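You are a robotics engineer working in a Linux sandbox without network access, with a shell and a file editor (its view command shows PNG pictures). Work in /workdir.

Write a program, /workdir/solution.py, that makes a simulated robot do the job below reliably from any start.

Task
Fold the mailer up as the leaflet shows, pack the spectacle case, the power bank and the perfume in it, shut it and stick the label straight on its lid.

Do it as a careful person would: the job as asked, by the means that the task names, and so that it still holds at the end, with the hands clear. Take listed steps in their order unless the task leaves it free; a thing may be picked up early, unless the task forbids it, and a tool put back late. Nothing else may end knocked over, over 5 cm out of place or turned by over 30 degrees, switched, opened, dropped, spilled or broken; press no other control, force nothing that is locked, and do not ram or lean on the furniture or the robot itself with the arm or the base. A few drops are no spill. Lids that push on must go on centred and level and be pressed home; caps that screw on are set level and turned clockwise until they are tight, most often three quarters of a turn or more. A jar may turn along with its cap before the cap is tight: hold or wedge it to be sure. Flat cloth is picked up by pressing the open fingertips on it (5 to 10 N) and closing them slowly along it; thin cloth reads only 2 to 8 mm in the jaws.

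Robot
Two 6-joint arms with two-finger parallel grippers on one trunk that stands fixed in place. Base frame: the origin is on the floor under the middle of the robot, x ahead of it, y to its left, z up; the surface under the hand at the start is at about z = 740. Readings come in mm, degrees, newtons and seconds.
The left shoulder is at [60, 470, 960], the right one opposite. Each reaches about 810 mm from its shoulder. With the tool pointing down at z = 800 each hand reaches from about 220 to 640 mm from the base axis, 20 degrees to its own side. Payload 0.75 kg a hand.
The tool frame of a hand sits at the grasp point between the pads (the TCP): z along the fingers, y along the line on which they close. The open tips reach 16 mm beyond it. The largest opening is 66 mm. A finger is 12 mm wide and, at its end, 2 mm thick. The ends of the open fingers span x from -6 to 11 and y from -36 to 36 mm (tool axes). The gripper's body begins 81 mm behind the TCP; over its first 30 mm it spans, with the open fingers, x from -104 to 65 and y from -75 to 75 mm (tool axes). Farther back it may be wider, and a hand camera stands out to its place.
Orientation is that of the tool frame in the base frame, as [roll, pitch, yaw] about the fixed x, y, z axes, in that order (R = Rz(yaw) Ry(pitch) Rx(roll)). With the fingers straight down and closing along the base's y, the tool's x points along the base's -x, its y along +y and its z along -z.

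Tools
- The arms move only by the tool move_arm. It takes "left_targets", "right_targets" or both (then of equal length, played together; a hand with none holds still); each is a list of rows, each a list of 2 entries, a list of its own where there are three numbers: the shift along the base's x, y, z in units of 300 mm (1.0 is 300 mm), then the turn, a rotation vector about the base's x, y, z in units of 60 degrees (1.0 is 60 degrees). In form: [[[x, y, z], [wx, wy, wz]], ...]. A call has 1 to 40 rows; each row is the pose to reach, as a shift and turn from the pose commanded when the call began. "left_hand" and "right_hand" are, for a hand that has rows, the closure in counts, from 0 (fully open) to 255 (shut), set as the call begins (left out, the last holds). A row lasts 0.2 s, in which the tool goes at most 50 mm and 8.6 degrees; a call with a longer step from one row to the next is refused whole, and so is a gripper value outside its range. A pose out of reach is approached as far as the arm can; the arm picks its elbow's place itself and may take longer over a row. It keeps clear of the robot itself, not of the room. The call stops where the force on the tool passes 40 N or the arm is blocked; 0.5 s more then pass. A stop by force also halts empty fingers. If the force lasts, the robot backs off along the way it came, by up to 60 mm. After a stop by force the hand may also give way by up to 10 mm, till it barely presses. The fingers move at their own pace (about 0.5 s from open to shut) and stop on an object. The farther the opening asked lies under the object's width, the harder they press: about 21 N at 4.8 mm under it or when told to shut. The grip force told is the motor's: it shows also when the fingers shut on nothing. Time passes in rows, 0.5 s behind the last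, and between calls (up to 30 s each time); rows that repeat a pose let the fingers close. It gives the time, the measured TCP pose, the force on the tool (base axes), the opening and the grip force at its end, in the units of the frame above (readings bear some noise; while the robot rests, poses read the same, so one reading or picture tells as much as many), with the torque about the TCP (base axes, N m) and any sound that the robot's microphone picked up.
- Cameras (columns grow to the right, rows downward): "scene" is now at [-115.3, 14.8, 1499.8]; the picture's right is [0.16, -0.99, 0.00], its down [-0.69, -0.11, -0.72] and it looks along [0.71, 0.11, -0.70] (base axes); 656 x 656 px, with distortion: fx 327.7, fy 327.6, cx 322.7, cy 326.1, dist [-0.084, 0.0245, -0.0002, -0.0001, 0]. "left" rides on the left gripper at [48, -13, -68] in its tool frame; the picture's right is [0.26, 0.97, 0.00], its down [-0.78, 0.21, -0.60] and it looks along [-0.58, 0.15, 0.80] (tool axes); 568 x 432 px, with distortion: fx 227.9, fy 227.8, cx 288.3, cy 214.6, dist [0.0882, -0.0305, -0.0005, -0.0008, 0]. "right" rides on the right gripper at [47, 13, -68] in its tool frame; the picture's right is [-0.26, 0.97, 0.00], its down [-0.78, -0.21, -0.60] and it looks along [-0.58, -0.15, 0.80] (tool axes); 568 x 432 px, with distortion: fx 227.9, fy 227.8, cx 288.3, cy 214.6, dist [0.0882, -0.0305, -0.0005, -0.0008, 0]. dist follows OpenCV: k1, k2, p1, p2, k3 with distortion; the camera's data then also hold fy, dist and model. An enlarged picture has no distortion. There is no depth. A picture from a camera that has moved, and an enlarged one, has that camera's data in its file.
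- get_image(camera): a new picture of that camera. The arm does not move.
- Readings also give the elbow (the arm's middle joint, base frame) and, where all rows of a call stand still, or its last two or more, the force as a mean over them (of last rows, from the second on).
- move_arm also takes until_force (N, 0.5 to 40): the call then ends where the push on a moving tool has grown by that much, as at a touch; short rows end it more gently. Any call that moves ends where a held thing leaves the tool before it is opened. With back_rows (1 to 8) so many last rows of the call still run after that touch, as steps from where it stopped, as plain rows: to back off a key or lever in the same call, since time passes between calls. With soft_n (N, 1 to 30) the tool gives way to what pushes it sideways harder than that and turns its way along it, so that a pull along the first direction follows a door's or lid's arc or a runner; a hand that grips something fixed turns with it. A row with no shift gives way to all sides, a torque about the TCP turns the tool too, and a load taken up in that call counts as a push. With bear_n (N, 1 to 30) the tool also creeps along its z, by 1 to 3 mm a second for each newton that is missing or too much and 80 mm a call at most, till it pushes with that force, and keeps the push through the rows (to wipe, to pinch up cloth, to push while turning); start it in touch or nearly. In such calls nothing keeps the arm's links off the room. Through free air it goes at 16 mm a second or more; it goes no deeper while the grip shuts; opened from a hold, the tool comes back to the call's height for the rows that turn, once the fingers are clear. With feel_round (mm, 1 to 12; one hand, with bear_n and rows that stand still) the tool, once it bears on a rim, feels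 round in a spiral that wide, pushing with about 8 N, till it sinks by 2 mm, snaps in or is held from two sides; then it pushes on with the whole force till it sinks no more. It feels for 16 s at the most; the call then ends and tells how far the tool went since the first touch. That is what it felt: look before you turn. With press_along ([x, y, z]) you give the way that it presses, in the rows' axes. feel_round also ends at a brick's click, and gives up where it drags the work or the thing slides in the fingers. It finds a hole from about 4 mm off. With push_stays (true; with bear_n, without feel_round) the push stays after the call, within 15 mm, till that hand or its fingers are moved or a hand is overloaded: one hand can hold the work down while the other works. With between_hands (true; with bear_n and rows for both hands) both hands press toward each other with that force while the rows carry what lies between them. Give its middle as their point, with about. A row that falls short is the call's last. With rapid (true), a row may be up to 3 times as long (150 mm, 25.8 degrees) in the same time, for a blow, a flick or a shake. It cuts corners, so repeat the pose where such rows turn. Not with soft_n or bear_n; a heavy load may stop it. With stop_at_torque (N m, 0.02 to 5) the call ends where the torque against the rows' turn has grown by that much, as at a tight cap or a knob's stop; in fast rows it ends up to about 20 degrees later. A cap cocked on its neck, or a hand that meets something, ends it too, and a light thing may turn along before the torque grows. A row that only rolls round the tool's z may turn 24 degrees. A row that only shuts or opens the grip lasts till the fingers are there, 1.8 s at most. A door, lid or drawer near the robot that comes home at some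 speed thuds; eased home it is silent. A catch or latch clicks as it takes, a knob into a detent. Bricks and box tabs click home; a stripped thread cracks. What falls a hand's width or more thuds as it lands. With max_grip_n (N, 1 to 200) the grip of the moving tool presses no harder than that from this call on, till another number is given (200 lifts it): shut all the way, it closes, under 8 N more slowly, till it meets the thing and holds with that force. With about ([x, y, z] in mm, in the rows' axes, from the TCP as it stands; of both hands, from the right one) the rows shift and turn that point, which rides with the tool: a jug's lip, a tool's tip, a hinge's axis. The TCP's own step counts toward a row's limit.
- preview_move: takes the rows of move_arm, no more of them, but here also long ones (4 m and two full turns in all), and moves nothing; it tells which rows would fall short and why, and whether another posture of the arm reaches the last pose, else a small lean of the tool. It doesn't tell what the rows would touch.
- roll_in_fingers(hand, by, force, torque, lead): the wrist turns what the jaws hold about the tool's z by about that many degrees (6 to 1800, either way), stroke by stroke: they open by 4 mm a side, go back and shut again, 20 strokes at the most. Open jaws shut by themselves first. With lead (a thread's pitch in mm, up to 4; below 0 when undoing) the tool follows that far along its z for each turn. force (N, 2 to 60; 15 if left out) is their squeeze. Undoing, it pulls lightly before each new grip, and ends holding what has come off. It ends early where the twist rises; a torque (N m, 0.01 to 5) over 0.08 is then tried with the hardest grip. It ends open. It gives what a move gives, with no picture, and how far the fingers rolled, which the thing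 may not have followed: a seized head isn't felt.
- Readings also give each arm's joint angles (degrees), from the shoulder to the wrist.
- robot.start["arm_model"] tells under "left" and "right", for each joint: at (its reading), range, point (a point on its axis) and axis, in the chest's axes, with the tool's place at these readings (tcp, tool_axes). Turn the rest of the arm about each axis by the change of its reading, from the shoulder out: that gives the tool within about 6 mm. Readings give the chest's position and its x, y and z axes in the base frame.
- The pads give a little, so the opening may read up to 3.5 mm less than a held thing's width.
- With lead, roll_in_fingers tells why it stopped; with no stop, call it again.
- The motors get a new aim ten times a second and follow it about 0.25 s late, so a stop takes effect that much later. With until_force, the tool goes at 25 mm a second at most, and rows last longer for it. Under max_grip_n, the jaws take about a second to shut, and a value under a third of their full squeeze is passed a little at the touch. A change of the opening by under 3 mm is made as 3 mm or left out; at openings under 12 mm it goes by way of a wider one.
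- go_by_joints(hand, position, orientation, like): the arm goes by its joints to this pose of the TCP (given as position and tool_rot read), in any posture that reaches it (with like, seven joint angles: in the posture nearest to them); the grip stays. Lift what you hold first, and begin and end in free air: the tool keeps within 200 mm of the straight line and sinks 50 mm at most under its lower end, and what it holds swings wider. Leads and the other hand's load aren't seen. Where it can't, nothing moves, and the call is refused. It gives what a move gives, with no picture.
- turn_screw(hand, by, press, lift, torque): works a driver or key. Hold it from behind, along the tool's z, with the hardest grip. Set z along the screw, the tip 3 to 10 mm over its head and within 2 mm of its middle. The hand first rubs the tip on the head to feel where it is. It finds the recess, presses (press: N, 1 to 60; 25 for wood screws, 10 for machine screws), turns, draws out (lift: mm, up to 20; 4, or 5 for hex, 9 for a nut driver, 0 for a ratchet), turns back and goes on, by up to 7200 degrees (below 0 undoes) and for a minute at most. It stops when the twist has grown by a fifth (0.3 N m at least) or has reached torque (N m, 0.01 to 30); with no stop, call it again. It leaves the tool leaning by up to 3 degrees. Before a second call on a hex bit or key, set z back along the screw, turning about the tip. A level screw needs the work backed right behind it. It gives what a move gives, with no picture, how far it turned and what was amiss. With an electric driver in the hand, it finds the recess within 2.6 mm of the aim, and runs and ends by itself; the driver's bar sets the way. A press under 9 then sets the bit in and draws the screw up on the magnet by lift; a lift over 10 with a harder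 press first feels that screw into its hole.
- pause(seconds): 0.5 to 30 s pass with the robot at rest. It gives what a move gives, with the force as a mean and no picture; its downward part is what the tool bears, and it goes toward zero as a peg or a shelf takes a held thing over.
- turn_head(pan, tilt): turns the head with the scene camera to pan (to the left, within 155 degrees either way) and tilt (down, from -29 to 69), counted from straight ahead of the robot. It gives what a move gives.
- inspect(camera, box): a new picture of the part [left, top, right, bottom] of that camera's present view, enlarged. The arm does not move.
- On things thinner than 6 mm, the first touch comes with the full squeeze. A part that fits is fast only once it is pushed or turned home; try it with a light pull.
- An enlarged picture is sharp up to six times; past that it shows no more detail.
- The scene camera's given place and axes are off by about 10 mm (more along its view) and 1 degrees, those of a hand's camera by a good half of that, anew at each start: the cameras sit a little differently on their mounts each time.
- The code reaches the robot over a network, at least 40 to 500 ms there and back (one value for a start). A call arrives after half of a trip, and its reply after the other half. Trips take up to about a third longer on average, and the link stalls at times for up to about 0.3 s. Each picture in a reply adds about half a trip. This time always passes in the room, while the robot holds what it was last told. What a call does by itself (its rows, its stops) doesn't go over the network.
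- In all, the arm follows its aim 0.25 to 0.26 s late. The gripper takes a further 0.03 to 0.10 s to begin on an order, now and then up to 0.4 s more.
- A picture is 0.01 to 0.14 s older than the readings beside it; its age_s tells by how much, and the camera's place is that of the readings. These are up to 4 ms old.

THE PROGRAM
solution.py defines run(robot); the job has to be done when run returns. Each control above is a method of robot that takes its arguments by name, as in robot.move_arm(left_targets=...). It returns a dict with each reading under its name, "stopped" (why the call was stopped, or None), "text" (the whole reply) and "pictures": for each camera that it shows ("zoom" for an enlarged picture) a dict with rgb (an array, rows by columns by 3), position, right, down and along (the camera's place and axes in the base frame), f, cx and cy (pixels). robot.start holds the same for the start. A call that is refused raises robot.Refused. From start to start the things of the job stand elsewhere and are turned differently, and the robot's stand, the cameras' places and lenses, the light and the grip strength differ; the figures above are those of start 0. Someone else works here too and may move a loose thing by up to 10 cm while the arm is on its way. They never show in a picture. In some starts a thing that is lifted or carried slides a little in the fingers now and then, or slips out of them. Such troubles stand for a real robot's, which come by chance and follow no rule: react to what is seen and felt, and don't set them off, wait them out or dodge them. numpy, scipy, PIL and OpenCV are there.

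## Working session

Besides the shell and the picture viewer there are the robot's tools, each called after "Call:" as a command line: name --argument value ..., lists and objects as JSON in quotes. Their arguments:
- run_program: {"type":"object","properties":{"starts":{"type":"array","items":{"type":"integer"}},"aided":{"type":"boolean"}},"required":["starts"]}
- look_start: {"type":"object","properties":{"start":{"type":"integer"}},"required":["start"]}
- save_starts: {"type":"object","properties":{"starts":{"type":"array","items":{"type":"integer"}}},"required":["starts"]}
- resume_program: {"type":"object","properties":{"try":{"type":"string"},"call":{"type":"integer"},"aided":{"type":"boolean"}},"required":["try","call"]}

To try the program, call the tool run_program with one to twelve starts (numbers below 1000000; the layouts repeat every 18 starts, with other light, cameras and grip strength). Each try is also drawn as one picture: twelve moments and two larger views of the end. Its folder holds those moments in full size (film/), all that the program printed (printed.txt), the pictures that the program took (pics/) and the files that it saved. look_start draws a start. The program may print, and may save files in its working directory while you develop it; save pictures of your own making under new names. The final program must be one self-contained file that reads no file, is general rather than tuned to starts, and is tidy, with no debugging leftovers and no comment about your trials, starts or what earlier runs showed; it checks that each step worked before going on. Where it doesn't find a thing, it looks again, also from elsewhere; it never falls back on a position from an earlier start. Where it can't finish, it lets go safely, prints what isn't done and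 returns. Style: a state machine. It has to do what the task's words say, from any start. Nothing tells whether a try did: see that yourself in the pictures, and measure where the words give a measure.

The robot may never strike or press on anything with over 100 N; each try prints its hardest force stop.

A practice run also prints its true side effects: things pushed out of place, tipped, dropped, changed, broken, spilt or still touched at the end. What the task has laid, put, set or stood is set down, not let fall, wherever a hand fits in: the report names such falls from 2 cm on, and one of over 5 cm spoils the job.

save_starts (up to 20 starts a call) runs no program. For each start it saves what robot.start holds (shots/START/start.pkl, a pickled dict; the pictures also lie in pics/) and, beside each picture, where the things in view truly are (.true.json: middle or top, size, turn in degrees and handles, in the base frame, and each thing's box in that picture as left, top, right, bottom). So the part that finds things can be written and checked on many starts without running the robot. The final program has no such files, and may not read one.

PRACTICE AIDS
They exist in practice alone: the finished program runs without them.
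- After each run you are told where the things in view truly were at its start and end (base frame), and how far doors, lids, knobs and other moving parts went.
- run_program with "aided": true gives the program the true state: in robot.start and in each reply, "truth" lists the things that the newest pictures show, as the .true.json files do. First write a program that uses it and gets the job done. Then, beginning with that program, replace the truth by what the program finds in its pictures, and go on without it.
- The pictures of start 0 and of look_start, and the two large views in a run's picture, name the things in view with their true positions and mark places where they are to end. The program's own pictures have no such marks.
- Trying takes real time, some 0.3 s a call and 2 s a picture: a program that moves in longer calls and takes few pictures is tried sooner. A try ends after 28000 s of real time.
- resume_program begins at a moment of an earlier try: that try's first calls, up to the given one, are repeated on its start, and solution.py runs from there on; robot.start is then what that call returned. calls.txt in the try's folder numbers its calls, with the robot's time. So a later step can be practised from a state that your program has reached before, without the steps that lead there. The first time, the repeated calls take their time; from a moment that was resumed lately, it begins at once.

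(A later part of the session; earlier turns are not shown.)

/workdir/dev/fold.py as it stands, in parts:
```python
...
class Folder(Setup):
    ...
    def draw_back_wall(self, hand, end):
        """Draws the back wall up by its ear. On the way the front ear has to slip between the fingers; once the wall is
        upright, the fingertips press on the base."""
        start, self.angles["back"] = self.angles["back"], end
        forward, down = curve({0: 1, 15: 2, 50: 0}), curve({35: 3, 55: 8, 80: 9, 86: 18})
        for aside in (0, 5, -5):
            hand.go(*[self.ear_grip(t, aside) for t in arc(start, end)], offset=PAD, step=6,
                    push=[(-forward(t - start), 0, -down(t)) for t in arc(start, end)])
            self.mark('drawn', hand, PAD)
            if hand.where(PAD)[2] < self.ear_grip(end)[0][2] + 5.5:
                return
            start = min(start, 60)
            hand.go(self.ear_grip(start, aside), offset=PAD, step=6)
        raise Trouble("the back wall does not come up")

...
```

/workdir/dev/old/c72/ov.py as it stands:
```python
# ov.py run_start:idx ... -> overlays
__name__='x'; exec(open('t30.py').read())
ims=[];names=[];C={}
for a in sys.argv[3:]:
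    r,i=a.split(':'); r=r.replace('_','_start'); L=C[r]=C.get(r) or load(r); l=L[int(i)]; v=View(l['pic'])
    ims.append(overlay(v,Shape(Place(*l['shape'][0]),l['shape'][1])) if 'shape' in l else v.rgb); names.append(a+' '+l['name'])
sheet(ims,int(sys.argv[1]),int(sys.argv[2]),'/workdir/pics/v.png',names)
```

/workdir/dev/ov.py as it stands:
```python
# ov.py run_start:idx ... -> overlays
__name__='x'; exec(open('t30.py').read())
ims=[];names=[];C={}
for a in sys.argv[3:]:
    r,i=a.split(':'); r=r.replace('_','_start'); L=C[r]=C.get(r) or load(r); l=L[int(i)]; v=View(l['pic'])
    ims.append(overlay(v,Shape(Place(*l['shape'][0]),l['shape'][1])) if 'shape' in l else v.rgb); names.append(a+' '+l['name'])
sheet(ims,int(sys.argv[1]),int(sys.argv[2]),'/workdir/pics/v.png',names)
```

```bash
cd /workdir/dev && for d in ../runs/082_start* ../runs/081_start*; do echo "== $d"; sed -n '/## [0-9]* roll the left wall/,/squeezed/p' $d/out.txt | sed 's/[a-z]*=[-0-9]*? //g' | grep -E "^## [0-9]|r72|squeezed|drawn" | head -5 | cut -c1-170; done
```

```text
== ../runs/082_start16
## 12 roll the left wall 578.0 bw=34 liw=21 lwt=36 lid=7 rbe=90 rfe=88
   drawn r [31.4 97.9 29.3] F [ 1.8 -1.  10.2] g 1.9
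   drawn r [22.3 98.3 14.2] F [ 0.7 -0.9 21.1] g 1.9
   r72 52 l [-12.3  76.8  70.8] F [ 1.6 -1.1  3.6] g 66.0 lbe=89 lfe=88 liw=39 llw=5 low=63 lwt=75 rbe=89 rfe=88 [385.  -8. -17.] t 0
   squeezed 53 l [ 0.6 84.5 45.5] F [ 2.1 -2.5  3.6] g 19.3 bw=90 lbe=90 lfe=90 liw=141 low=90 lwt=11 rbe=89 rfe=88 row=1 [385.  -9. -17.] t 0
== ../runs/082_start19
## 12 roll the left wall 542.7 bw=34 fw=89 liw=24 lwt=35 rbe=88 rfe=88
   drawn r [30.8 96.9 28.9] F [ 1.5 -3.5  8.6] g 1.8
   drawn r [20.8 97.8 11.4] F [ 1.8 -4.6 17.2] g 1.8
   r72 54 l [-13.   77.   71.7] F [ 2.6 -2.3  4.4] g 66.0 lbe=91 lfe=87 liw=43 llw=3 low=64 lwt=71 rbe=86 rfe=88 [383.   4. -15.] t 0
   squeezed 55 l [-7.1 93.3 26.4] F [ 3.9 -3.5 -1.2] g 8.4 lbe=90 lfe=90 liw=110 low=90 lwt=70 rbe=86 rfe=88 [384.   3. -16.] t 0
== ../runs/082_start20
## 13 roll the left wall 574.5 bw=34 fw=90 liw=22 lwt=36 rbe=88 rfe=87
   drawn r [30.1 99.9 27.2] F [ 2.2 -2.6  5.7] g 1.9
   drawn r [ 22.4 100.8  12.6] F [ 1.  -0.2 19. ] g 2.1
   r72 56 l [-11.1  79.7  72.8] F [ 1.1 -1.2  3. ] g 66.0 lbe=90 lfe=87 liw=40 llw=8 low=60 lwt=74 rbe=88 rfe=87 [387. -18. -16.] t 0
   squeezed 57 l [-8.5 83.  29. ] F [ 1.5 -4.   0.6] g 16.9 fw=90 lbe=90 lfe=90 liw=90 low=89 lwt=79 rbe=88 rfe=87 [388. -18. -16.] t 0
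== ../runs/082_start23
## 12 roll the left wall 465.8 bw=33 fw=90 liw=19 lwt=39 rbe=90 rfe=82
   drawn r [31.4 99.  26.5] F [ 2.4 -3.7  7. ] g 1.6
   drawn r [29.  99.8 21.5] F [ 1.   2.6 31. ] g 2.0
   drawn r [ 26.5 103.8  20.6] F [-0.1  4.5 30.7] g 2.0
   drawn r [29.6 97.2 19.9] F [-0.7  4.2 32.4] g 2.0
== ../runs/082_start24
## 12 roll the left wall 550.9 bw=34 liw=19 lwt=36 lid=8 rbe=90 rfe=88
   drawn r [33.  98.4 28.4] F [ 2.7 -2.7  9.1] g 1.8
   drawn r [24.  98.8 13.3] F [ 2.  -2.4 18.6] g 1.8
   r72 52 l [-12.1  77.9  70.6] F [ 1.9 -1.9  3.7] g 66.0 lbe=89 lfe=88 liw=35 llw=5 low=63 lwt=78 rbe=90 rfe=88 [393.  -9. -16.] t 0
   squeezed 53 l [ 0.  86.9 41.7] F [ 4.  -3.1  2.6] g 18.2 bw=90 lbe=90 lfe=90 liw=132 llw=29 low=90 lwt=31 rbe=90 rfe=88 [393.  -9. -16.] t 0
== ../runs/082_start3
## 12 roll the left wall 431.9 bw=32 fw=90 liw=21 lwt=40 rbe=90 rfe=87
   drawn r [29.1 98.6 26.2] F [ 3.2 -5.2  5.5] g 2.1
   drawn r [ 20.9 100.1  12.8] F [ 0.5 -0.2 21. ] g 2.1
   r72 49 l [-12.1  77.1  71.7] F [ 1.5 -1.9  4.7] g 65.9 lbe=86 lfe=88 liw=36 llw=9 low=70 lwt=74 rbe=88 rfe=87 [384.  -9. -17.] t 0
   squeezed 50 l [-7.6 92.6 25.5] F [-0.4 -2.3  3.6] g 8.6 fw=90 lbe=90 lfe=90 liw=110 low=90 lwt=70 rbe=88 rfe=87 [385.  -9. -17.] t 0
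== ../runs/082_start32
## 12 roll the left wall 460.7 bw=34 fw=90 liw=25 lwt=36 rbe=90 rfe=88
   drawn r [ 29.6 100.1  27.4] F [ 1.4 -3.1  6.4] g 1.8
   drawn r [ 21.2 100.7  13.5] F [-1.   3.3 23.1] g 1.9
   r72 49 l [-15.2  76.8  71.3] F [ 2.8 -2.2  5.1] g 66.0 lbe=86 lfe=90 liw=44 llw=9 low=68 lwt=70 rbe=89 rfe=88 [373. -24. -15.] t 0
   squeezed 50 l [-11.   89.7  25.2] F [ 3.  -2.3 -1.2] g 8.2 bw=86 lbe=90 lfe=90 liw=109 low=90 lwt=71 rbe=89 rfe=88 [374. -24. -15.] t 0
== ../runs/082_start33
## 12 roll the left wall 530.9 bw=33 fw=84 liw=23 lwt=37 rbe=89 rfe=88
   drawn r [30.2 99.8 27. ] F [ 1.5 -2.4  5.8] g 2.0
   drawn r [ 22.6 100.5  13.7] F [ 1.5 -1.1 19. ] g 2.0
   r72 53 l [-13.7  78.2  72.2] F [ 2.3 -2.7  6.3] g 66.0 lbe=90 lfe=86 liw=39 llw=8 low=70 lwt=72 rbe=88 rfe=88 [385. -39. -19.] t 0
   squeezed 54 l [-11.   92.6  24.4] F [ 2.1 -2.4  0. ] g 8.5 fw=84 lbe=90 lfe=90 liw=109 low=90 lwt=71 rbe=88 rfe=88 [385. -39. -19.] t 0
== ../runs/081_start0
## 12 roll the left wall 413.8 bw=33 fw=90 liw=16 lwt=40 rbe=90 rfe=86
   drawn r [31.9 98.  29.4] F [ 1.7 -4.5  7.8] g 2.0
   drawn r [22.2 98.4 12.9] F [ 0.  -2.5 20.8] g 2.2
   r72 48 l [-11.5  80.3  71.6] F [ 2.3 -0.4  2.8] g 66.0 lbe=88 lfe=87 liw=29 llw=5 low=62 lwt=83 rbe=88 rfe=86 [393.  33. -13.] t 0
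   squeezed 49 l [-9.  86.8 28.3] F [ 3.  -3.9 -1.7] g 19.2 fw=90 lbe=90 lfe=90 liw=78 low=89 lwt=87 rbe=88 rfe=86 [394.  33. -13.] t 0
== ../runs/081_start10
## 12 roll the left wall 412.3 bw=32 fw=90 liw=10 lwt=46 rbe=90 rfe=89
   drawn r [32.  98.7 27.5] F [ 3.5 -3.4  6.9] g 1.9
   drawn r [24.  98.9 14. ] F [ 1.7  0.8 22.7] g 1.9
   r72 48 l [-12.4  77.   71.6] F [ 1.8 -0.9  4.1] g 65.9 lbe=86 lfe=88 liw=18 llw=11 low=69 lwt=89 rbe=89 rfe=89 [376. -12. -16.] t 0
   squeezed 49 l [-7.3 90.5 27.8] F [ 0.1 -1.3  0.5] g 17.0 fw=90 lbe=89 lfe=90 liw=89 low=89 lwt=80 rbe=89 rfe=89 [377. -13. -17.] t 0
== ../runs/081_start11
## 12 roll the left wall 560.9 bw=33 liw=19 lwt=38 lid=6 rbe=89 rfe=88
   drawn r [31.7 97.3 28.9] F [ 2.2 -4.3  7. ] g 2.0
   drawn r [22.  98.5 13.1] F [ 1.5 -3.3 19.3] g 2.0
   r72 56 l [-13.6  75.5  71.4] F [ 0.7 -1.3  4.8] g 66.0 lbe=88 lfe=88 liw=34 llw=6 low=64 lwt=78 rbe=88 rfe=88 [389.  -8. -17.] t 0
   squeezed 57 l [-9.7 86.7 27.3] F [ 2.5 -2.8 -1.1] g 19.2 fw=90 lbe=90 lfe=90 liw=81 low=89 lwt=85 rbe=88 rfe=88 [389.  -8. -17.] t 0
== ../runs/081_start16
## 12 roll the left wall 612.6 bw=33 liw=18 lwt=38 lid=7 rbe=90 rfe=87
   drawn r [ 31.6 100.5  28.8] F [ 2.9 -2.4  4.7] g 1.9
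   drawn r [ 22.6 100.6  13.8] F [ 1.2 -2.2 19.3] g 1.9
   r72 55 l [-13.5  80.7  71. ] F [ 1.  -0.9  4.6] g 66.0 lbe=88 lfe=87 liw=32 llw=7 low=57 lwt=82 rbe=89 rfe=87 [386. -16. -16.] t 0
   squeezed 56 l [-8.4 88.7 28.4] F [-1.1 -2.1  2.4] g 10.3 bw=91 lbe=90 lfe=90 liw=103 low=90 lwt=77 rbe=89 rfe=87 [387. -16. -17.] t 0
== ../runs/081_start17
## 12 roll the left wall 511.2 bw=48 fw=90 liw=2 lwt=41 rbe=89 rfe=86 rlw=1
   drawn r [30.9 96.5 28.4] F [ 2.6 -4.1  6.1] g 1.7
   drawn r [22.5 97.6 13.6] F [ 1.5 -1.8 18.6] g 2.0
   r72 53 l [-13.2  78.4  71.7] F [ 0.5 -1.8  5. ] g 66.1 lbe=90 lfe=88 liw=9 llw=6 low=75 lwt=95 rbe=86 rfe=86 [394. -41. -20.] t 0
   squeezed 54 l [-6.7 93.9 29.4] F [ 2.6 -0.6 -1.2] g 8.7 fw=90 lbe=90 lfe=90 liw=110 low=90 lwt=70 rbe=86 [395. -42. -20.] t 0
== ../runs/081_start3
## 12 roll the left wall 450.3 bw=34 fw=90 liw=20 lwt=36 rbe=90 rfe=86
   drawn r [29.4 98.6 27. ] F [ 1.6 -5.3  4.4] g 2.1
   drawn r [20.8 99.7 13. ] F [ 0.6  1.  20.1] g 2.1
   r72 51 l [-12.6  79.3  71.2] F [ 0.4 -0.6  3.6] g 65.9 lbe=86 lfe=88 liw=36 llw=9 low=65 lwt=76 rbe=88 rfe=86 [382. -13. -17.] t 0
   squeezed 52 l [-7.5 87.9 27.8] F [ 0.8 -3.5  1.7] g 18.4 fw=90 lbe=89 lfe=90 liw=83 low=89 lwt=84 rbe=88 rfe=86 [382. -13. -17.] t 0
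== ../runs/081_start7
## 14 roll the left wall 547.0 bw=33 fw=90 liw=25 lwt=38 rbe=89 rfe=86
   drawn r [30.3 97.7 28.4] F [ 2.6 -4.4  7.6] g 1.8
   drawn r [22.1 98.4 13.7] F [ 1.4 -1.2 21.6] g 2.0
   r72 55 l [-11.9  77.4  71.3] F [ 1.9 -1.9  5.7] g 66.1 bw=88 lbe=87 lfe=88 liw=42 llw=7 low=69 lwt=71 rbe=87 rfe=86 [386. -23. -17.] t 0
   squeezed 56 l [-8.9 90.2 25.2] F [ 5.  -5.7  0. ] g 8.3 bw=88 fw=90 lbe=90 lfe=90 liw=108 low=90 lwt=72 rbe=87 [387. -24. -17.] t 0
== ../runs/081_start8
## 12 roll the left wall 564.4 bw=34 fw=91 liw=22 lwt=36 rbe=90 rfe=88
   drawn r [29.6 97.9 29.8] F [ 1.1 -2.   6.8] g 1.8
   drawn r [21.2 98.7 14.7] F [-0.9  0.2 19.8] g 1.8
   r72 53 l [-12.   78.9  70.6] F [ 0.8 -2.2  4.4] g 66.0 lbe=87 lfe=88 liw=38 llw=7 low=63 lwt=75 rbe=89 rfe=88 [389. -29. -18.] t 0
   squeezed 54 l [-8.5 89.3 28.6] F [ 1.3 -3.3 -0.1] g 8.6 bw=89 lbe=90 lfe=90 liw=110 low=90 lwt=70 rbe=89 rfe=88 [389. -29. -18.] t 0
```

```bash
cd /workdir/dev && python3 ov.py 3 520 082_16:51 082_16:52 082_16:53 082_24:51 082_24:52 082_24:53 082_23:51 082_23:52 082_23:53
```

```text
(no output)
```

View /workdir/pics/v.png

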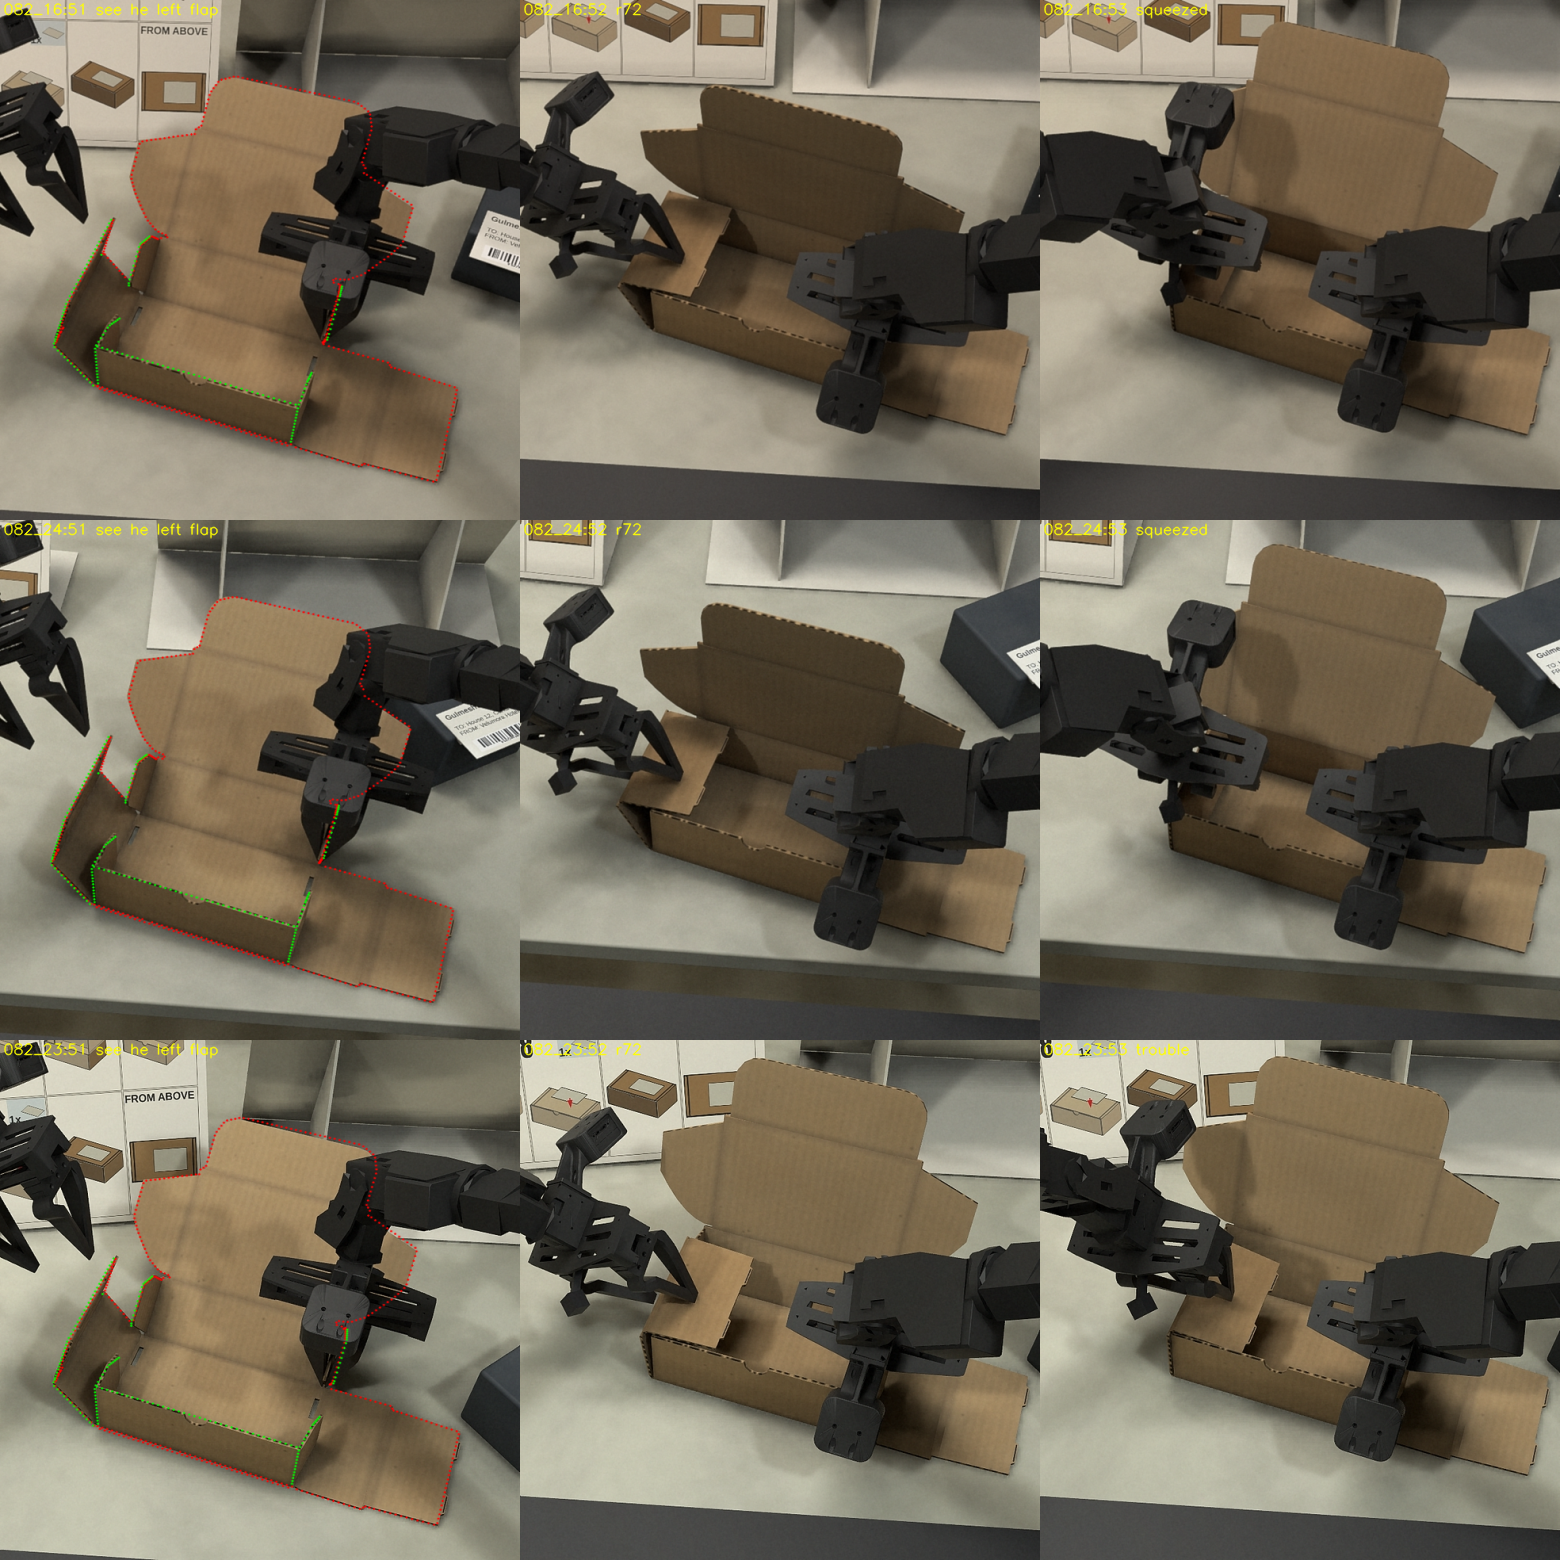

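```bash
cd /workdir/dev && for d in ../runs/082_start* ../runs/081_start*; do echo "== $d: $(grep -E 'see .* front ear=' $d/out.txt | grep -oE '(left|right) (front|back) ear=[-0-9/?]*' | sed 's/left /l/;s/right /r/;s/ront ear//;s/ack ear//' | tr '\n' ' ') | $(grep -E '^## [0-9]* raise the left flap' $d/out.txt | head -1 | grep -oE '[lr][fb]e=[0-9?]*' | tr '\n' ' ')"; done; grep -A12 "fold the right front ear" ../runs/082_start23/out.txt | sed 's/[a-z]*=[-0-9]*? //g' | cut -c1-190
```

```text
== ../runs/082_start16: lf=-42/-42 rf=-40/-42 rf=89/88 lf=93/88  | lbe=87 lfe=88 rbe=87 rfe=88 
== ../runs/082_start19: lf=-37/-39 rf=-42/-39? rf=95/88 lf=88/87  | lbe=91 lfe=87? rbe=80 rfe=88 
== ../runs/082_start20: lf=-38/-41 rf=-42/-41 rf=94/87 lf=88/87  | lbe=91 lfe=87? rbe=81 rfe=87 
== ../runs/082_start23: lf=-40/-40 rf=-39/-40? rf=83/82 lf=92/87  | lbe=88 lfe=87 rbe=82 rfe=82 
== ../runs/082_start24: lf=-43/-40 rf=-38/-40 rf=90/88 lf=93/88  | lbe=86 lfe=88 rbe=88 rfe=88 
== ../runs/082_start3: lf=-39/-40 rf=-39/-40 rf=91/88 lf=90/87  | lbe=89 lfe=87 rbe=83 rfe=87 
== ../runs/082_start32: lf=-40/-41 rf=-40/-41 rf=92/89 lf=93/90  | lbe=88 lfe=90 rbe=84 rfe=89 
== ../runs/082_start33: lf=-29/-31 rf=-30/-31 rf=93/88 lf=90/88  | lbe=90 lfe=88 rbe=84 rfe=88 
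== ../runs/081_start0: lf=-42/-41 rf=-40/-41? rf=88/86 lf=89/85  | lbe=85 lfe=85 rbe=84 rfe=86 
== ../runs/081_start10: lf=-42/-41 rf=-39/-41 rf=90/89 lf=92/87  | lbe=85 lfe=87 rbe=87 rfe=89 
== ../runs/081_start11: lf=-40/-42 rf=-42/-42 rf=92/88 lf=88/87  | lbe=86 lfe=87 rbe=82 rfe=88 
== ../runs/081_start16: lf=-43/-42 rf=-40/-42 rf=88/88 lf=93/86  | lbe=86 lfe=86 rbe=86 rfe=88 
== ../runs/081_start17: lf=-40/-42 rf=-42/-42? rf=90/86 lf=90/87  | lbe=90 lfe=87 rbe=82 rfe=86? 
== ../runs/081_start3: lf=-40/-42 rf=-41/-42 rf=90/86 lf=90/87  | lbe=87 lfe=87 rbe=81 rfe=86 
== ../runs/081_start7: lf=-41/-43 rf=-43/-43 rf=96/87 lf=89/87  | lbe=90 lfe=87 rbe=83 rfe=87? 
== ../runs/081_start8: lf=-40/-41 rf=-40/-41 rf=91/88 lf=92/88  | lbe=90 lfe=88 rbe=92 rfe=88 
## 7 fold the right front ear 318.3 lfe=-40 llw=8 rfe=-40
   led r [-31.2  69.3  31.2] F [-1.5  3.6  1.2] g 66.0
   squeezed 39 r [-52.8  64.8  32. ] F [-2.   2.8  1.9] g 15.2 bw=39 fw=90 lfe=-40 rfe=159 [406.  24.  -1.] t 0
   see 40 [406.3  30.8  -0.5] [0.3 6.8 0.6] 0.010 back=39/39 right front ear=83/82 tilt 0
## checkpoint 8 241 343.6
## 8 fold the right back ear 343.6 bw=39 fw=90 lfe=-40 rfe=82
   under r [ 82.6 144.4   7.2] F [-4.2  3.1  1.3] g 66.0
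   over 41 r [71.9 60.2 28.6] F [-5.   3.5  1.5] g 66.0 bw=31 fw=90 lfe=-40 lid=4 rbe=159 rfe=82 [404.  27.  -1.] t 0
   see 42 [404.1  34.2  -0.1] [1.1 7.2 0.6] 0.010 back=33/33 right back ear=81/82 tilt 0
## checkpoint 9 253 365.1
## 9 fold the left front ear 365.1 bw=33 fw=90 lfe=-40 rbe=82 rfe=82
   led l [-34.7  68.2  30.1] F [-1.6  3.3  1.1] g 65.6
   squeezed 43 l [-56.1  64.8  31.6] F [-3.4  3.   1.2] g 15.2 fw=90 lfe=159 rbe=82 rfe=82 [400.  28.   0.] t 0
```

```bash
cd /workdir/dev && for d in ../runs/082_start*; do echo "== $d"; grep -E "pry |lid=.*/|lid back|swept" $d/out.txt | sed 's/[a-z]*=[-0-9]*? //g' | cut -c1-200 | grep -vE "wing|tuck" | head -12; done
```

```text
== ../runs/082_start16
   see 24 [318.   -1.6  21.1] [ 3.   1.4 -0.1] 0.004 lid=-0/-0? tilt 0
   pry 2.8/7.0 2.7/0.8 2.7/0.9 3.0/-1.2 3.2/-1.6 3.0/-2.3 6.8/-2.5 9.8/-2.5 13.2/-2.4 17.0/-2.8 19.6/-3.7 24.2/-3.9 28.0/-3.5 31.0/-4.0 33.1/-4.1 39.8/-38.7
   see 26 [316.8  -7.2  23.5] [3.8 0.8 0.6] 0.004 lid=1/1 tilt 0
   pry 2.8/7.6 2.7/-0.4 2.8/-0.4 2.9/-2.2 3.2/-2.3 5.4/-2.4 10.2/-2.6 13.8/-2.6 17.2/-3.2 21.5/-3.4 24.8/-4.1 28.3/-4.5 31.4/-4.6 35.8/-4.3 40.3/-4.7 43.9/-4.6
   see 28 [315.7 -12.5  25.5] [ 3.7  1.5 -0. ] 0.003 lid=5/5 tilt 0
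   see 29 [315.9  -0.2  20.5] [ 3.9  0.8 -0. ] 0.004 lid=5/5? tilt 0
   swept 30 l [ 23.9 102.5  96.1] F [6.3 1.3 7.9] g 66.0 bw=97 llw=28 lid=19 [311.  -2.  21.] t 0
   pry -0.7/7.8 -0.9/5.5 -0.5/-0.7 -0.5/-1.0 0.3/-0.9 0.6/-0.9 1.5/-0.8 6.1/-0.6 8.4/-0.7 11.4/-0.9 14.6/-0.7 17.0/-0.3 19.1/-0.4 24.0/-0.6 31.3/-21.7
   pry -0.6/7.6 -0.6/4.2 -0.4/2.5 -0.2/-2.7 -0.2/-2.8 0.6/-3.0 1.4/-2.9 4.6/-3.0 8.5/-3.3 11.4/-3.4 15.0/-3.6 18.6/-3.8 23.1/-4.1 28.0/-4.4 30.5/-4.5 36.5/-4.7
   swept 37 l [-24.4  21.6  36.3] F [-6.9  3.7  7.7] g 66.0 bw=40 fw=137 lfe=-4 rfe=-4 [406.   8.   0.] t 0
== ../runs/082_start19
   see 24 [323.2   6.6  10.5] [ 4.2 -9.4 -0.9] 0.007 lid=-1/-0? tilt 0
   see 25 [317.4   0.2  19. ] [ 4.4 -9.8 -0.9] 0.005 lid=-1/-0? tilt 0
   pry 3.3/6.7 3.4/5.3 3.4/-0.6 3.2/-1.3 3.1/-1.6 3.2/-2.5 3.1/-2.7 7.0/-3.5 10.7/-3.9 13.4/-4.2 15.4/-4.4 18.9/-4.4 22.3/-4.4 25.8/-4.3 28.9/-4.3 35.0/-27.7
   see 27 [314.5  -5.9  20.9] [ 4.5 -8.9 -1. ] 0.005 lid=-1/1 tilt 0
   pry 3.1/7.5 3.3/3.4 3.2/-0.8 3.2/-1.0 3.3/-2.7 3.4/-3.3 4.3/-3.7 8.8/-5.1 11.5/-5.7 14.6/-5.9 18.2/-6.1 21.9/-6.0 24.1/-6.1 27.7/-6.1 29.4/-6.5 32.3/-6.8 36.9/-6.7 42.4/-6.5 45.9/-6.5
   see 29 [311.7 -14.2  23.4] [ 4.7 -9.2 -1.1] 0.004 lid=4/5 tilt 0
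   see 30 [315.2   0.8  19.7] [ 4.2 -9.2 -0.9] 0.004 lid=5/5? tilt 0
   swept 31 l [ 23.6 100.8  98.4] F [ 7.4 -0.9  8.6] g 66.0 bw=100 llw=19 lid=17 [310.   9.  21.] t 0
   pry 2.1/8.0 2.3/2.3 2.3/2.1 2.3/2.1 2.8/2.1 4.5/2.2 9.5/2.4 13.7/2.5 16.4/2.4 19.9/2.5 23.4/2.7 28.5/2.6 33.9/-16.5
   pry 2.2/7.8 2.2/1.3 2.4/0.1 2.4/-0.1 2.4/-0.2 3.0/-0.2 5.7/-0.3 11.5/-0.7 14.1/-0.7 17.4/-1.1 21.7/-1.4 24.7/-1.6 29.0/-1.9 34.2/-2.5 40.7/-2.8
   swept 39 l [-27.7  22.7  34. ] F [-9.1  6.3  9.3] g 66.0 bw=40 fw=140 lfe=-11 rfe=-11 [412.  37.  -2.] t 0
   lid back 56 l [-10.9  93.4  20.5] F [-4.3  2.4  3.6] g 8.4 lbe=90 lfe=90 liw=100 low=90 lwt=80 rbe=86 rfe=88 [383.   4. -16.] t 0
== ../runs/082_start20
   see 24 [303.    8.4   4. ] [ 5.  -7.6 -0.6] 0.006 lid=-1/-0? tilt 0
   see 25 [311.1  -1.7  18.3] [ 6.1 -8.7 -0.7] 0.006 lid=-1/-0? tilt 0
   pry 2.9/8.5 2.9/0.5 3.0/-2.1 2.9/-2.9 2.7/-3.9 2.6/-4.0 3.7/-4.3 8.8/-4.8 12.1/-5.1 14.5/-5.3 19.0/-5.2 22.5/-6.6 25.1/-6.9 28.6/-6.7 32.2/-6.7 35.0/-6.6 42.1/-39.9
   see 27 [308.4  -8.1  20.6] [ 5.4 -8.1 -0.5] 0.005 lid=0/1 tilt 0
   pry 2.7/7.2 3.0/-3.4 2.8/-3.5 2.6/-4.9 3.0/-5.0 6.6/-5.3 11.9/-5.4 15.5/-5.8 19.8/-5.8 23.2/-6.7 25.3/-7.1 28.5/-6.9 32.8/-7.1 35.3/-7.1 39.0/-6.9 43.4/-7.2
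   see 29 [305.3 -15.1  22.3] [ 6.3 -8.1 -0.8] 0.004 lid=4/5 tilt 0
   see 30 [313.6  -1.3  19.7] [ 5.6 -9.3 -0.4] 0.005 lid=4/5? tilt 0
   swept 31 l [ 20.  100.4  99.6] F [ 5.1 -0.9  7.8] g 66.0 bw=101 llw=22 lid=17 [307.   7.  21.] t 0
   pry 3.0/7.0 3.0/6.8 3.2/5.6 3.1/2.6 3.2/2.6 3.0/2.6 3.0/2.6 5.7/2.8 9.0/2.7 13.1/2.4 15.0/2.2 18.2/1.7 27.6/-33.6
   pry 2.7/7.2 3.0/5.4 2.9/2.5 2.9/2.4 2.8/2.4 2.8/2.4 5.6/2.4 10.9/2.5 14.8/2.3 16.7/2.1 23.0/1.8 26.6/1.9 32.3/-29.8
   pry 3.0/8.6 3.0/1.6 3.0/1.4 3.8/1.2 4.3/1.2 7.5/1.0 12.0/0.8 16.4/0.4 19.1/0.6 23.2/0.2 26.7/0.1 29.8/0.1 35.8/-0.1 41.4/-0.6
   swept 41 l [-24.9  23.3  33.6] F [-10.    5.4   9. ] g 66.0 bw=41 fw=140 lfe=-11 rfe=-11 [414.  22.  -6.] t 0
== ../runs/082_start23
   see 24 [315.6   4.6  20.1] [2.6 5.6 0.9] 0.004 lid=0/-0? tilt 0
   pry 2.7/6.8 3.1/3.5 3.0/0.5 3.0/0.0 3.2/-1.1 3.3/-1.2 3.9/-1.8 9.0/-2.1 13.4/-2.9 15.8/-2.8 19.2/-3.2 21.4/-4.3 24.8/-4.0 30.0/-3.8 35.4/-40.5
   see 26 [313.8  -2.1  22.5] [2.8 5.9 0.5] 0.003 lid=0/0 tilt 0
   pry 2.6/7.1 2.9/3.4 3.0/1.2 2.9/0.9 3.1/0.1 4.6/-0.2 4.7/-0.3 8.4/-2.6 9.7/-2.9 12.8/-3.0 16.2/-3.2 20.8/-3.0 25.0/-3.4 27.1/-3.7 31.3/-3.3 33.8/-3.9 38.3/-4.0 43.5/-34.7
   see 28 [312.   -7.6  24.9] [2.  5.4 0.9] 0.002 lid=2/2 tilt 0
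   see 29 [315.4   5.9  20.2] [2.4 5.9 0.7] 0.003 lid=3/2? tilt 0
   swept 30 l [ 24.3 101.4  99. ] F [ 6.  -0.7  4.6] g 66.0 bw=100 llw=23 lid=14 [312.   0.  20.] t 0
   pry -1.0/8.2 -0.9/0.6 -0.9/-0.3 -0.8/-0.5 -0.8/-0.9 -0.6/-0.8 2.1/-0.7 5.6/-0.7 7.6/-0.7 11.6/-0.3 14.8/-0.2 18.5/-0.2 23.3/-0.2 27.2/0.1 33.8/-27.6
   pry -1.0/7.8 -0.9/2.6 -0.8/-1.8 -0.8/-2.0 -0.6/-2.2 1.7/-2.1 3.1/-2.3 6.3/-2.3 10.4/-2.6 12.6/-2.8 15.4/-3.1 19.5/-3.1 21.7/-3.1 26.1/-3.4 32.9/-3.8 37.3/-4.2
   swept 37 l [-24.5  21.8  35.4] F [-5.4  3.8  7.5] g 65.6 bw=40 fw=137 lfe=-4 rfe=-4 [407.  24.  -1.] t 0
== ../runs/082_start24
   see 22 [328.7   6.9  19.6] [-1.3  2.9  0.1] 0.004 lid=-1/-0? tilt 0
   see 23 [315.4  -2.6  20.4] [-1.6  3.4  0.2] 0.003 lid=-1/-0? tilt 0
   pry 1.4/7.1 1.7/3.2 1.6/-0.1 1.4/-1.1 1.4/-1.5 1.6/-1.5 1.9/-1.6 1.8/-2.0 6.0/-2.6 8.9/-3.0 12.6/-3.0 15.9/-4.1 18.2/-4.7 21.3/-4.7 24.8/-4.7 28.7/-4.6 33.0/-4.8 36.7/-4.4 39.7/-28.2
   see 25 [314.4  -7.7  22.7] [-1.6  3.3 -0.2] 0.002 lid=2/2 tilt 0
   pry 1.1/7.9 1.6/7.1 1.5/-3.6 1.5/-3.6 1.7/-4.6 1.7/-5.7 2.7/-6.3 6.8/-6.7 11.6/-7.1 15.0/-7.7 17.1/-8.0 20.8/-8.3 23.6/-8.4 26.4/-8.4 29.3/-9.0 31.7/-8.8 36.1/-8.9 39.3/-8.9 43.3/-9.1
   see 27 [311.8 -15.6  25.3] [-1.2  3.4  0.2] 0.002 lid=5/6 tilt 0
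   see 28 [314.1   0.1  20.3] [-1.9  3.1  0. ] 0.003 lid=6/6? tilt 0
   swept 29 l [ 22.4 102.2  95.2] F [5.2 0.4 4.9] g 66.0 bw=98 llw=26 lid=20 [315.  -4.  21.] t 0
   pry -1.2/8.2 -1.2/4.2 -0.8/-1.2 -0.9/-1.5 -0.8/-1.8 -0.4/-1.8 1.4/-1.5 4.0/-1.5 7.4/-1.2 9.2/-1.3 12.5/-1.1 15.8/-1.0 20.8/-0.8 25.3/-0.4 28.4/-0.5 35.3/-24.5
   pry -1.4/7.8 -1.4/4.1 -1.0/0.1 -1.1/-2.8 -1.0/-4.1 2.1/-5.9 2.1/-5.9 4.1/-6.1 9.6/-6.8 10.6/-6.5 14.2/-7.3 17.3/-7.3 20.9/-7.9 27.0/-8.4 29.7/-8.5 33.2/-8.5 35.0/-14.0
   swept 37 l [-25.1  24.2  33.5] F [-7.3  5.3  6.6] g 66.0 bw=34 fw=137 lbe=-1 lfe=-5 rfe=-5 [414.  10.  -1.] t 0
== ../runs/082_start3
   see 24 [317.9   0.3  17.2] [-1.1 -1.7  0. ] 0.004 lid=-0/-0? tilt 0
   pry 3.9/6.1 3.9/1.5 3.7/1.2 4.8/0.4 4.8/0.4 4.7/0.1 8.2/-0.1 12.6/-1.2 14.9/-2.2 17.2/-2.3 21.7/-2.5 25.8/-3.0 27.8/-3.2 30.4/-3.1 35.8/-11.7
   see 26 [315.5  -5.4  19.2] [-0.5 -1.4  0.1] 0.004 lid=0/1 tilt 0
   pry 3.8/7.1 3.8/0.6 3.6/-0.6 3.8/-1.9 3.6/-2.0 4.4/-2.2 4.6/-2.2 5.9/-2.5 10.7/-2.6 14.9/-2.8 16.9/-3.1 21.0/-3.6 25.8/-3.8 29.7/-3.9 32.4/-4.3 36.5/-4.6 40.8/-4.7 42.8/-4.8 48.1/-5.2
   see 28 [313.5 -11.6  21.2] [-0.5 -1.6  0.1] 0.004 lid=4/5 tilt 0
   swept 29 l [ 24.7 101.   97.1] F [6.1 0.8 7.2] g 65.9 bw=99 llw=26 lid=19 [314. -10.  22.] t 0
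   pry 1.5/8.2 1.5/6.2 1.6/-1.3 1.8/-1.5 2.1/-1.5 3.7/-1.3 4.9/-1.3 8.6/-1.3 12.0/-1.2 15.3/-0.9 17.7/-0.9 24.4/-0.5 26.8/-0.5 32.0/-0.4 36.2/-0.3 39.6/-3.1
   swept 34 l [-27.4  20.8  34.3] F [-6.4  2.7  8.8] g 65.9 bw=39 fw=138 lfe=-5 rfe=-5 [412.   9.   0.] t 0
   lid back 51 l [-12.3  92.6  18. ] F [-6.7  4.5  6.4] g 8.4 bw=84 lbe=90 lfe=90 liw=100 low=90 lwt=80 rbe=88 rfe=87 [384.  -8. -16.] t 0
   see 52 [389.3 128.1  16.6] [-0.7 -0.9  0.1] 0.013 back=86/86 lid=1/-2 tilt 0
   see 58 [380.1  18.2   0.3] [-1.9  1.2  0. ] 0.010 lid=-1/-2? left outer=91/90 right outer=89/90 tilt 0
   see 64 [380.2  18.1   0.4] [-1.8  1.1  0.4] 0.011 lid=-1/-2? tilt 0
== ../runs/082_start32
   see 24 [317.3   2.1  18.3] [ 7.3 -0.9 -0.4] 0.003 lid=-0/-0? tilt 0
   pry 4.1/7.5 3.9/0.3 4.0/0.4 4.5/-1.6 4.7/-1.6 5.0/-2.1 9.6/-1.8 14.4/-2.4 17.8/-2.6 21.5/-2.9 25.4/-3.6 27.5/-3.5 31.5/-3.6 35.5/-3.4 39.2/-3.9 42.8/-4.0 46.3/-4.0
   see 26 [314.9  -4.2  20.9] [ 6.9 -1.2 -0.3] 0.003 lid=4/4 tilt 0
   swept 27 l [ 25.2 102.6  93.9] F [6.  1.4 5.9] g 66.0 bw=100 llw=25 lid=17 [308.  -4.  22.] t 0
   pry 2.7/7.2 2.8/3.2 2.9/0.1 2.8/-0.1 2.8/-0.2 2.9/-0.2 5.3/-0.1 10.4/0.0 13.4/0.2 16.3/0.1 21.0/0.1 26.4/0.3 30.5/0.4 37.9/-27.3
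   pry 2.8/7.1 2.8/-1.4 2.9/-1.6 3.2/-1.9 4.7/-1.8 7.4/-2.2 11.7/-2.5 16.9/-3.0 21.2/-3.3 23.5/-3.3 27.5/-3.7 34.2/-4.2 37.5/-4.3 42.5/-4.8
   swept 34 l [-27.4  21.   34.3] F [-8.9  6.3  9.3] g 66.0 bw=40 fw=140 lfe=-9 rfe=-9 [404.   7.   1.] t 0
   lid back 51 l [-13.8  91.2  19.7] F [-5.1  2.   4.4] g 8.2 bw=86 lbe=90 lfe=90 liw=100 low=90 lwt=80 rbe=89 rfe=88 [372. -22. -15.] t 0
   see 52 [386.  126.5  15.9] [ 8.  -2.5 -0.6] 0.017 back=86/86 lid=1/-2 tilt 0
   see 58 [376.7  19.7  -0.4] [ 5.7 -0.3 -0.4] 0.012 lid=-1/-2? left outer=91/90 right outer=89/90 tilt 0
   see 64 [376.7  19.8  -0.3] [ 5.7 -0.2 -0.3] 0.014 lid=-1/-2? tilt 0
   see 69 [376.7  19.8  -0.3] [ 5.7 -0.2 -0.3] 0.014 lid=-1/-2? tilt 0
== ../runs/082_start33
   see 24 [318.4   1.1  14.1] [-1.6  1.1  0.6] 0.006 lid=-1/-0? tilt 0
   see 25 [314.7  -0.3  20. ] [-1.3  0.7  0.8] 0.006 lid=-1/-0? tilt 0
   pry 4.0/6.8 4.3/0.6 4.1/0.4 4.3/-0.2 4.4/-0.5 4.6/-3.3 9.3/-3.4 12.0/-3.6 16.4/-3.5 21.0/-3.8 23.6/-4.2 26.5/-4.3 33.7/-41.0
   see 27 [311.9  -7.6  22.4] [-1.1  1.4  0.5] 0.004 lid=-1/0 tilt 0
   pry 4.0/7.8 4.0/0.6 3.9/-0.4 4.1/-1.9 3.7/-2.5 4.0/-2.9 4.1/-3.8 4.4/-4.0 9.9/-4.4 12.4/-4.5 16.9/-4.5 19.5/-4.5 23.2/-4.6 27.4/-5.0 29.5/-5.6 32.3/-5.6 35.9/-5.7 39.7/-5.4 43.7/-5.3
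   see 29 [309.6 -15.   24.7] [-0.4  1.   0.7] 0.003 lid=3/4 tilt 0
   see 30 [313.8  -1.1  19.9] [-1.2  0.9  0.6] 0.005 lid=4/4? tilt 0
   swept 31 l [ 25.1 101.5  98. ] F [ 6.6 -0.2  7.4] g 66.0 bw=100 llw=23 lid=16 [314.  -3.  20.] t 0
   pry 2.0/7.1 2.3/3.1 2.5/1.1 2.5/0.9 2.8/0.8 4.1/0.8 7.3/1.2 8.4/0.9 12.6/1.3 16.4/1.5 20.4/1.7 23.6/1.7 31.0/1.9 33.9/1.8 39.0/-25.5
   pry 1.9/8.1 2.5/-3.3 2.6/-3.5 6.7/-4.1 7.5/-5.6 10.1/-5.9 15.1/-6.5 16.8/-6.5 22.6/-6.9 24.8/-7.2 28.6/-7.5 35.4/-8.5 38.1/-8.5
   swept 38 l [-27.7  23.5  32.1] F [-11.    8.3  10.2] g 66.0 bw=41 fw=142 lfe=-14 rfe=-14 [409.   5.   1.] t 0
   lid back 55 l [-14.   93.1  19.1] F [-5.   2.6  4.8] g 8.2 fw=87 lbe=90 lfe=90 liw=100 low=90 lwt=80 rbe=88 rfe=88 [384. -38. -19.] t 0
```

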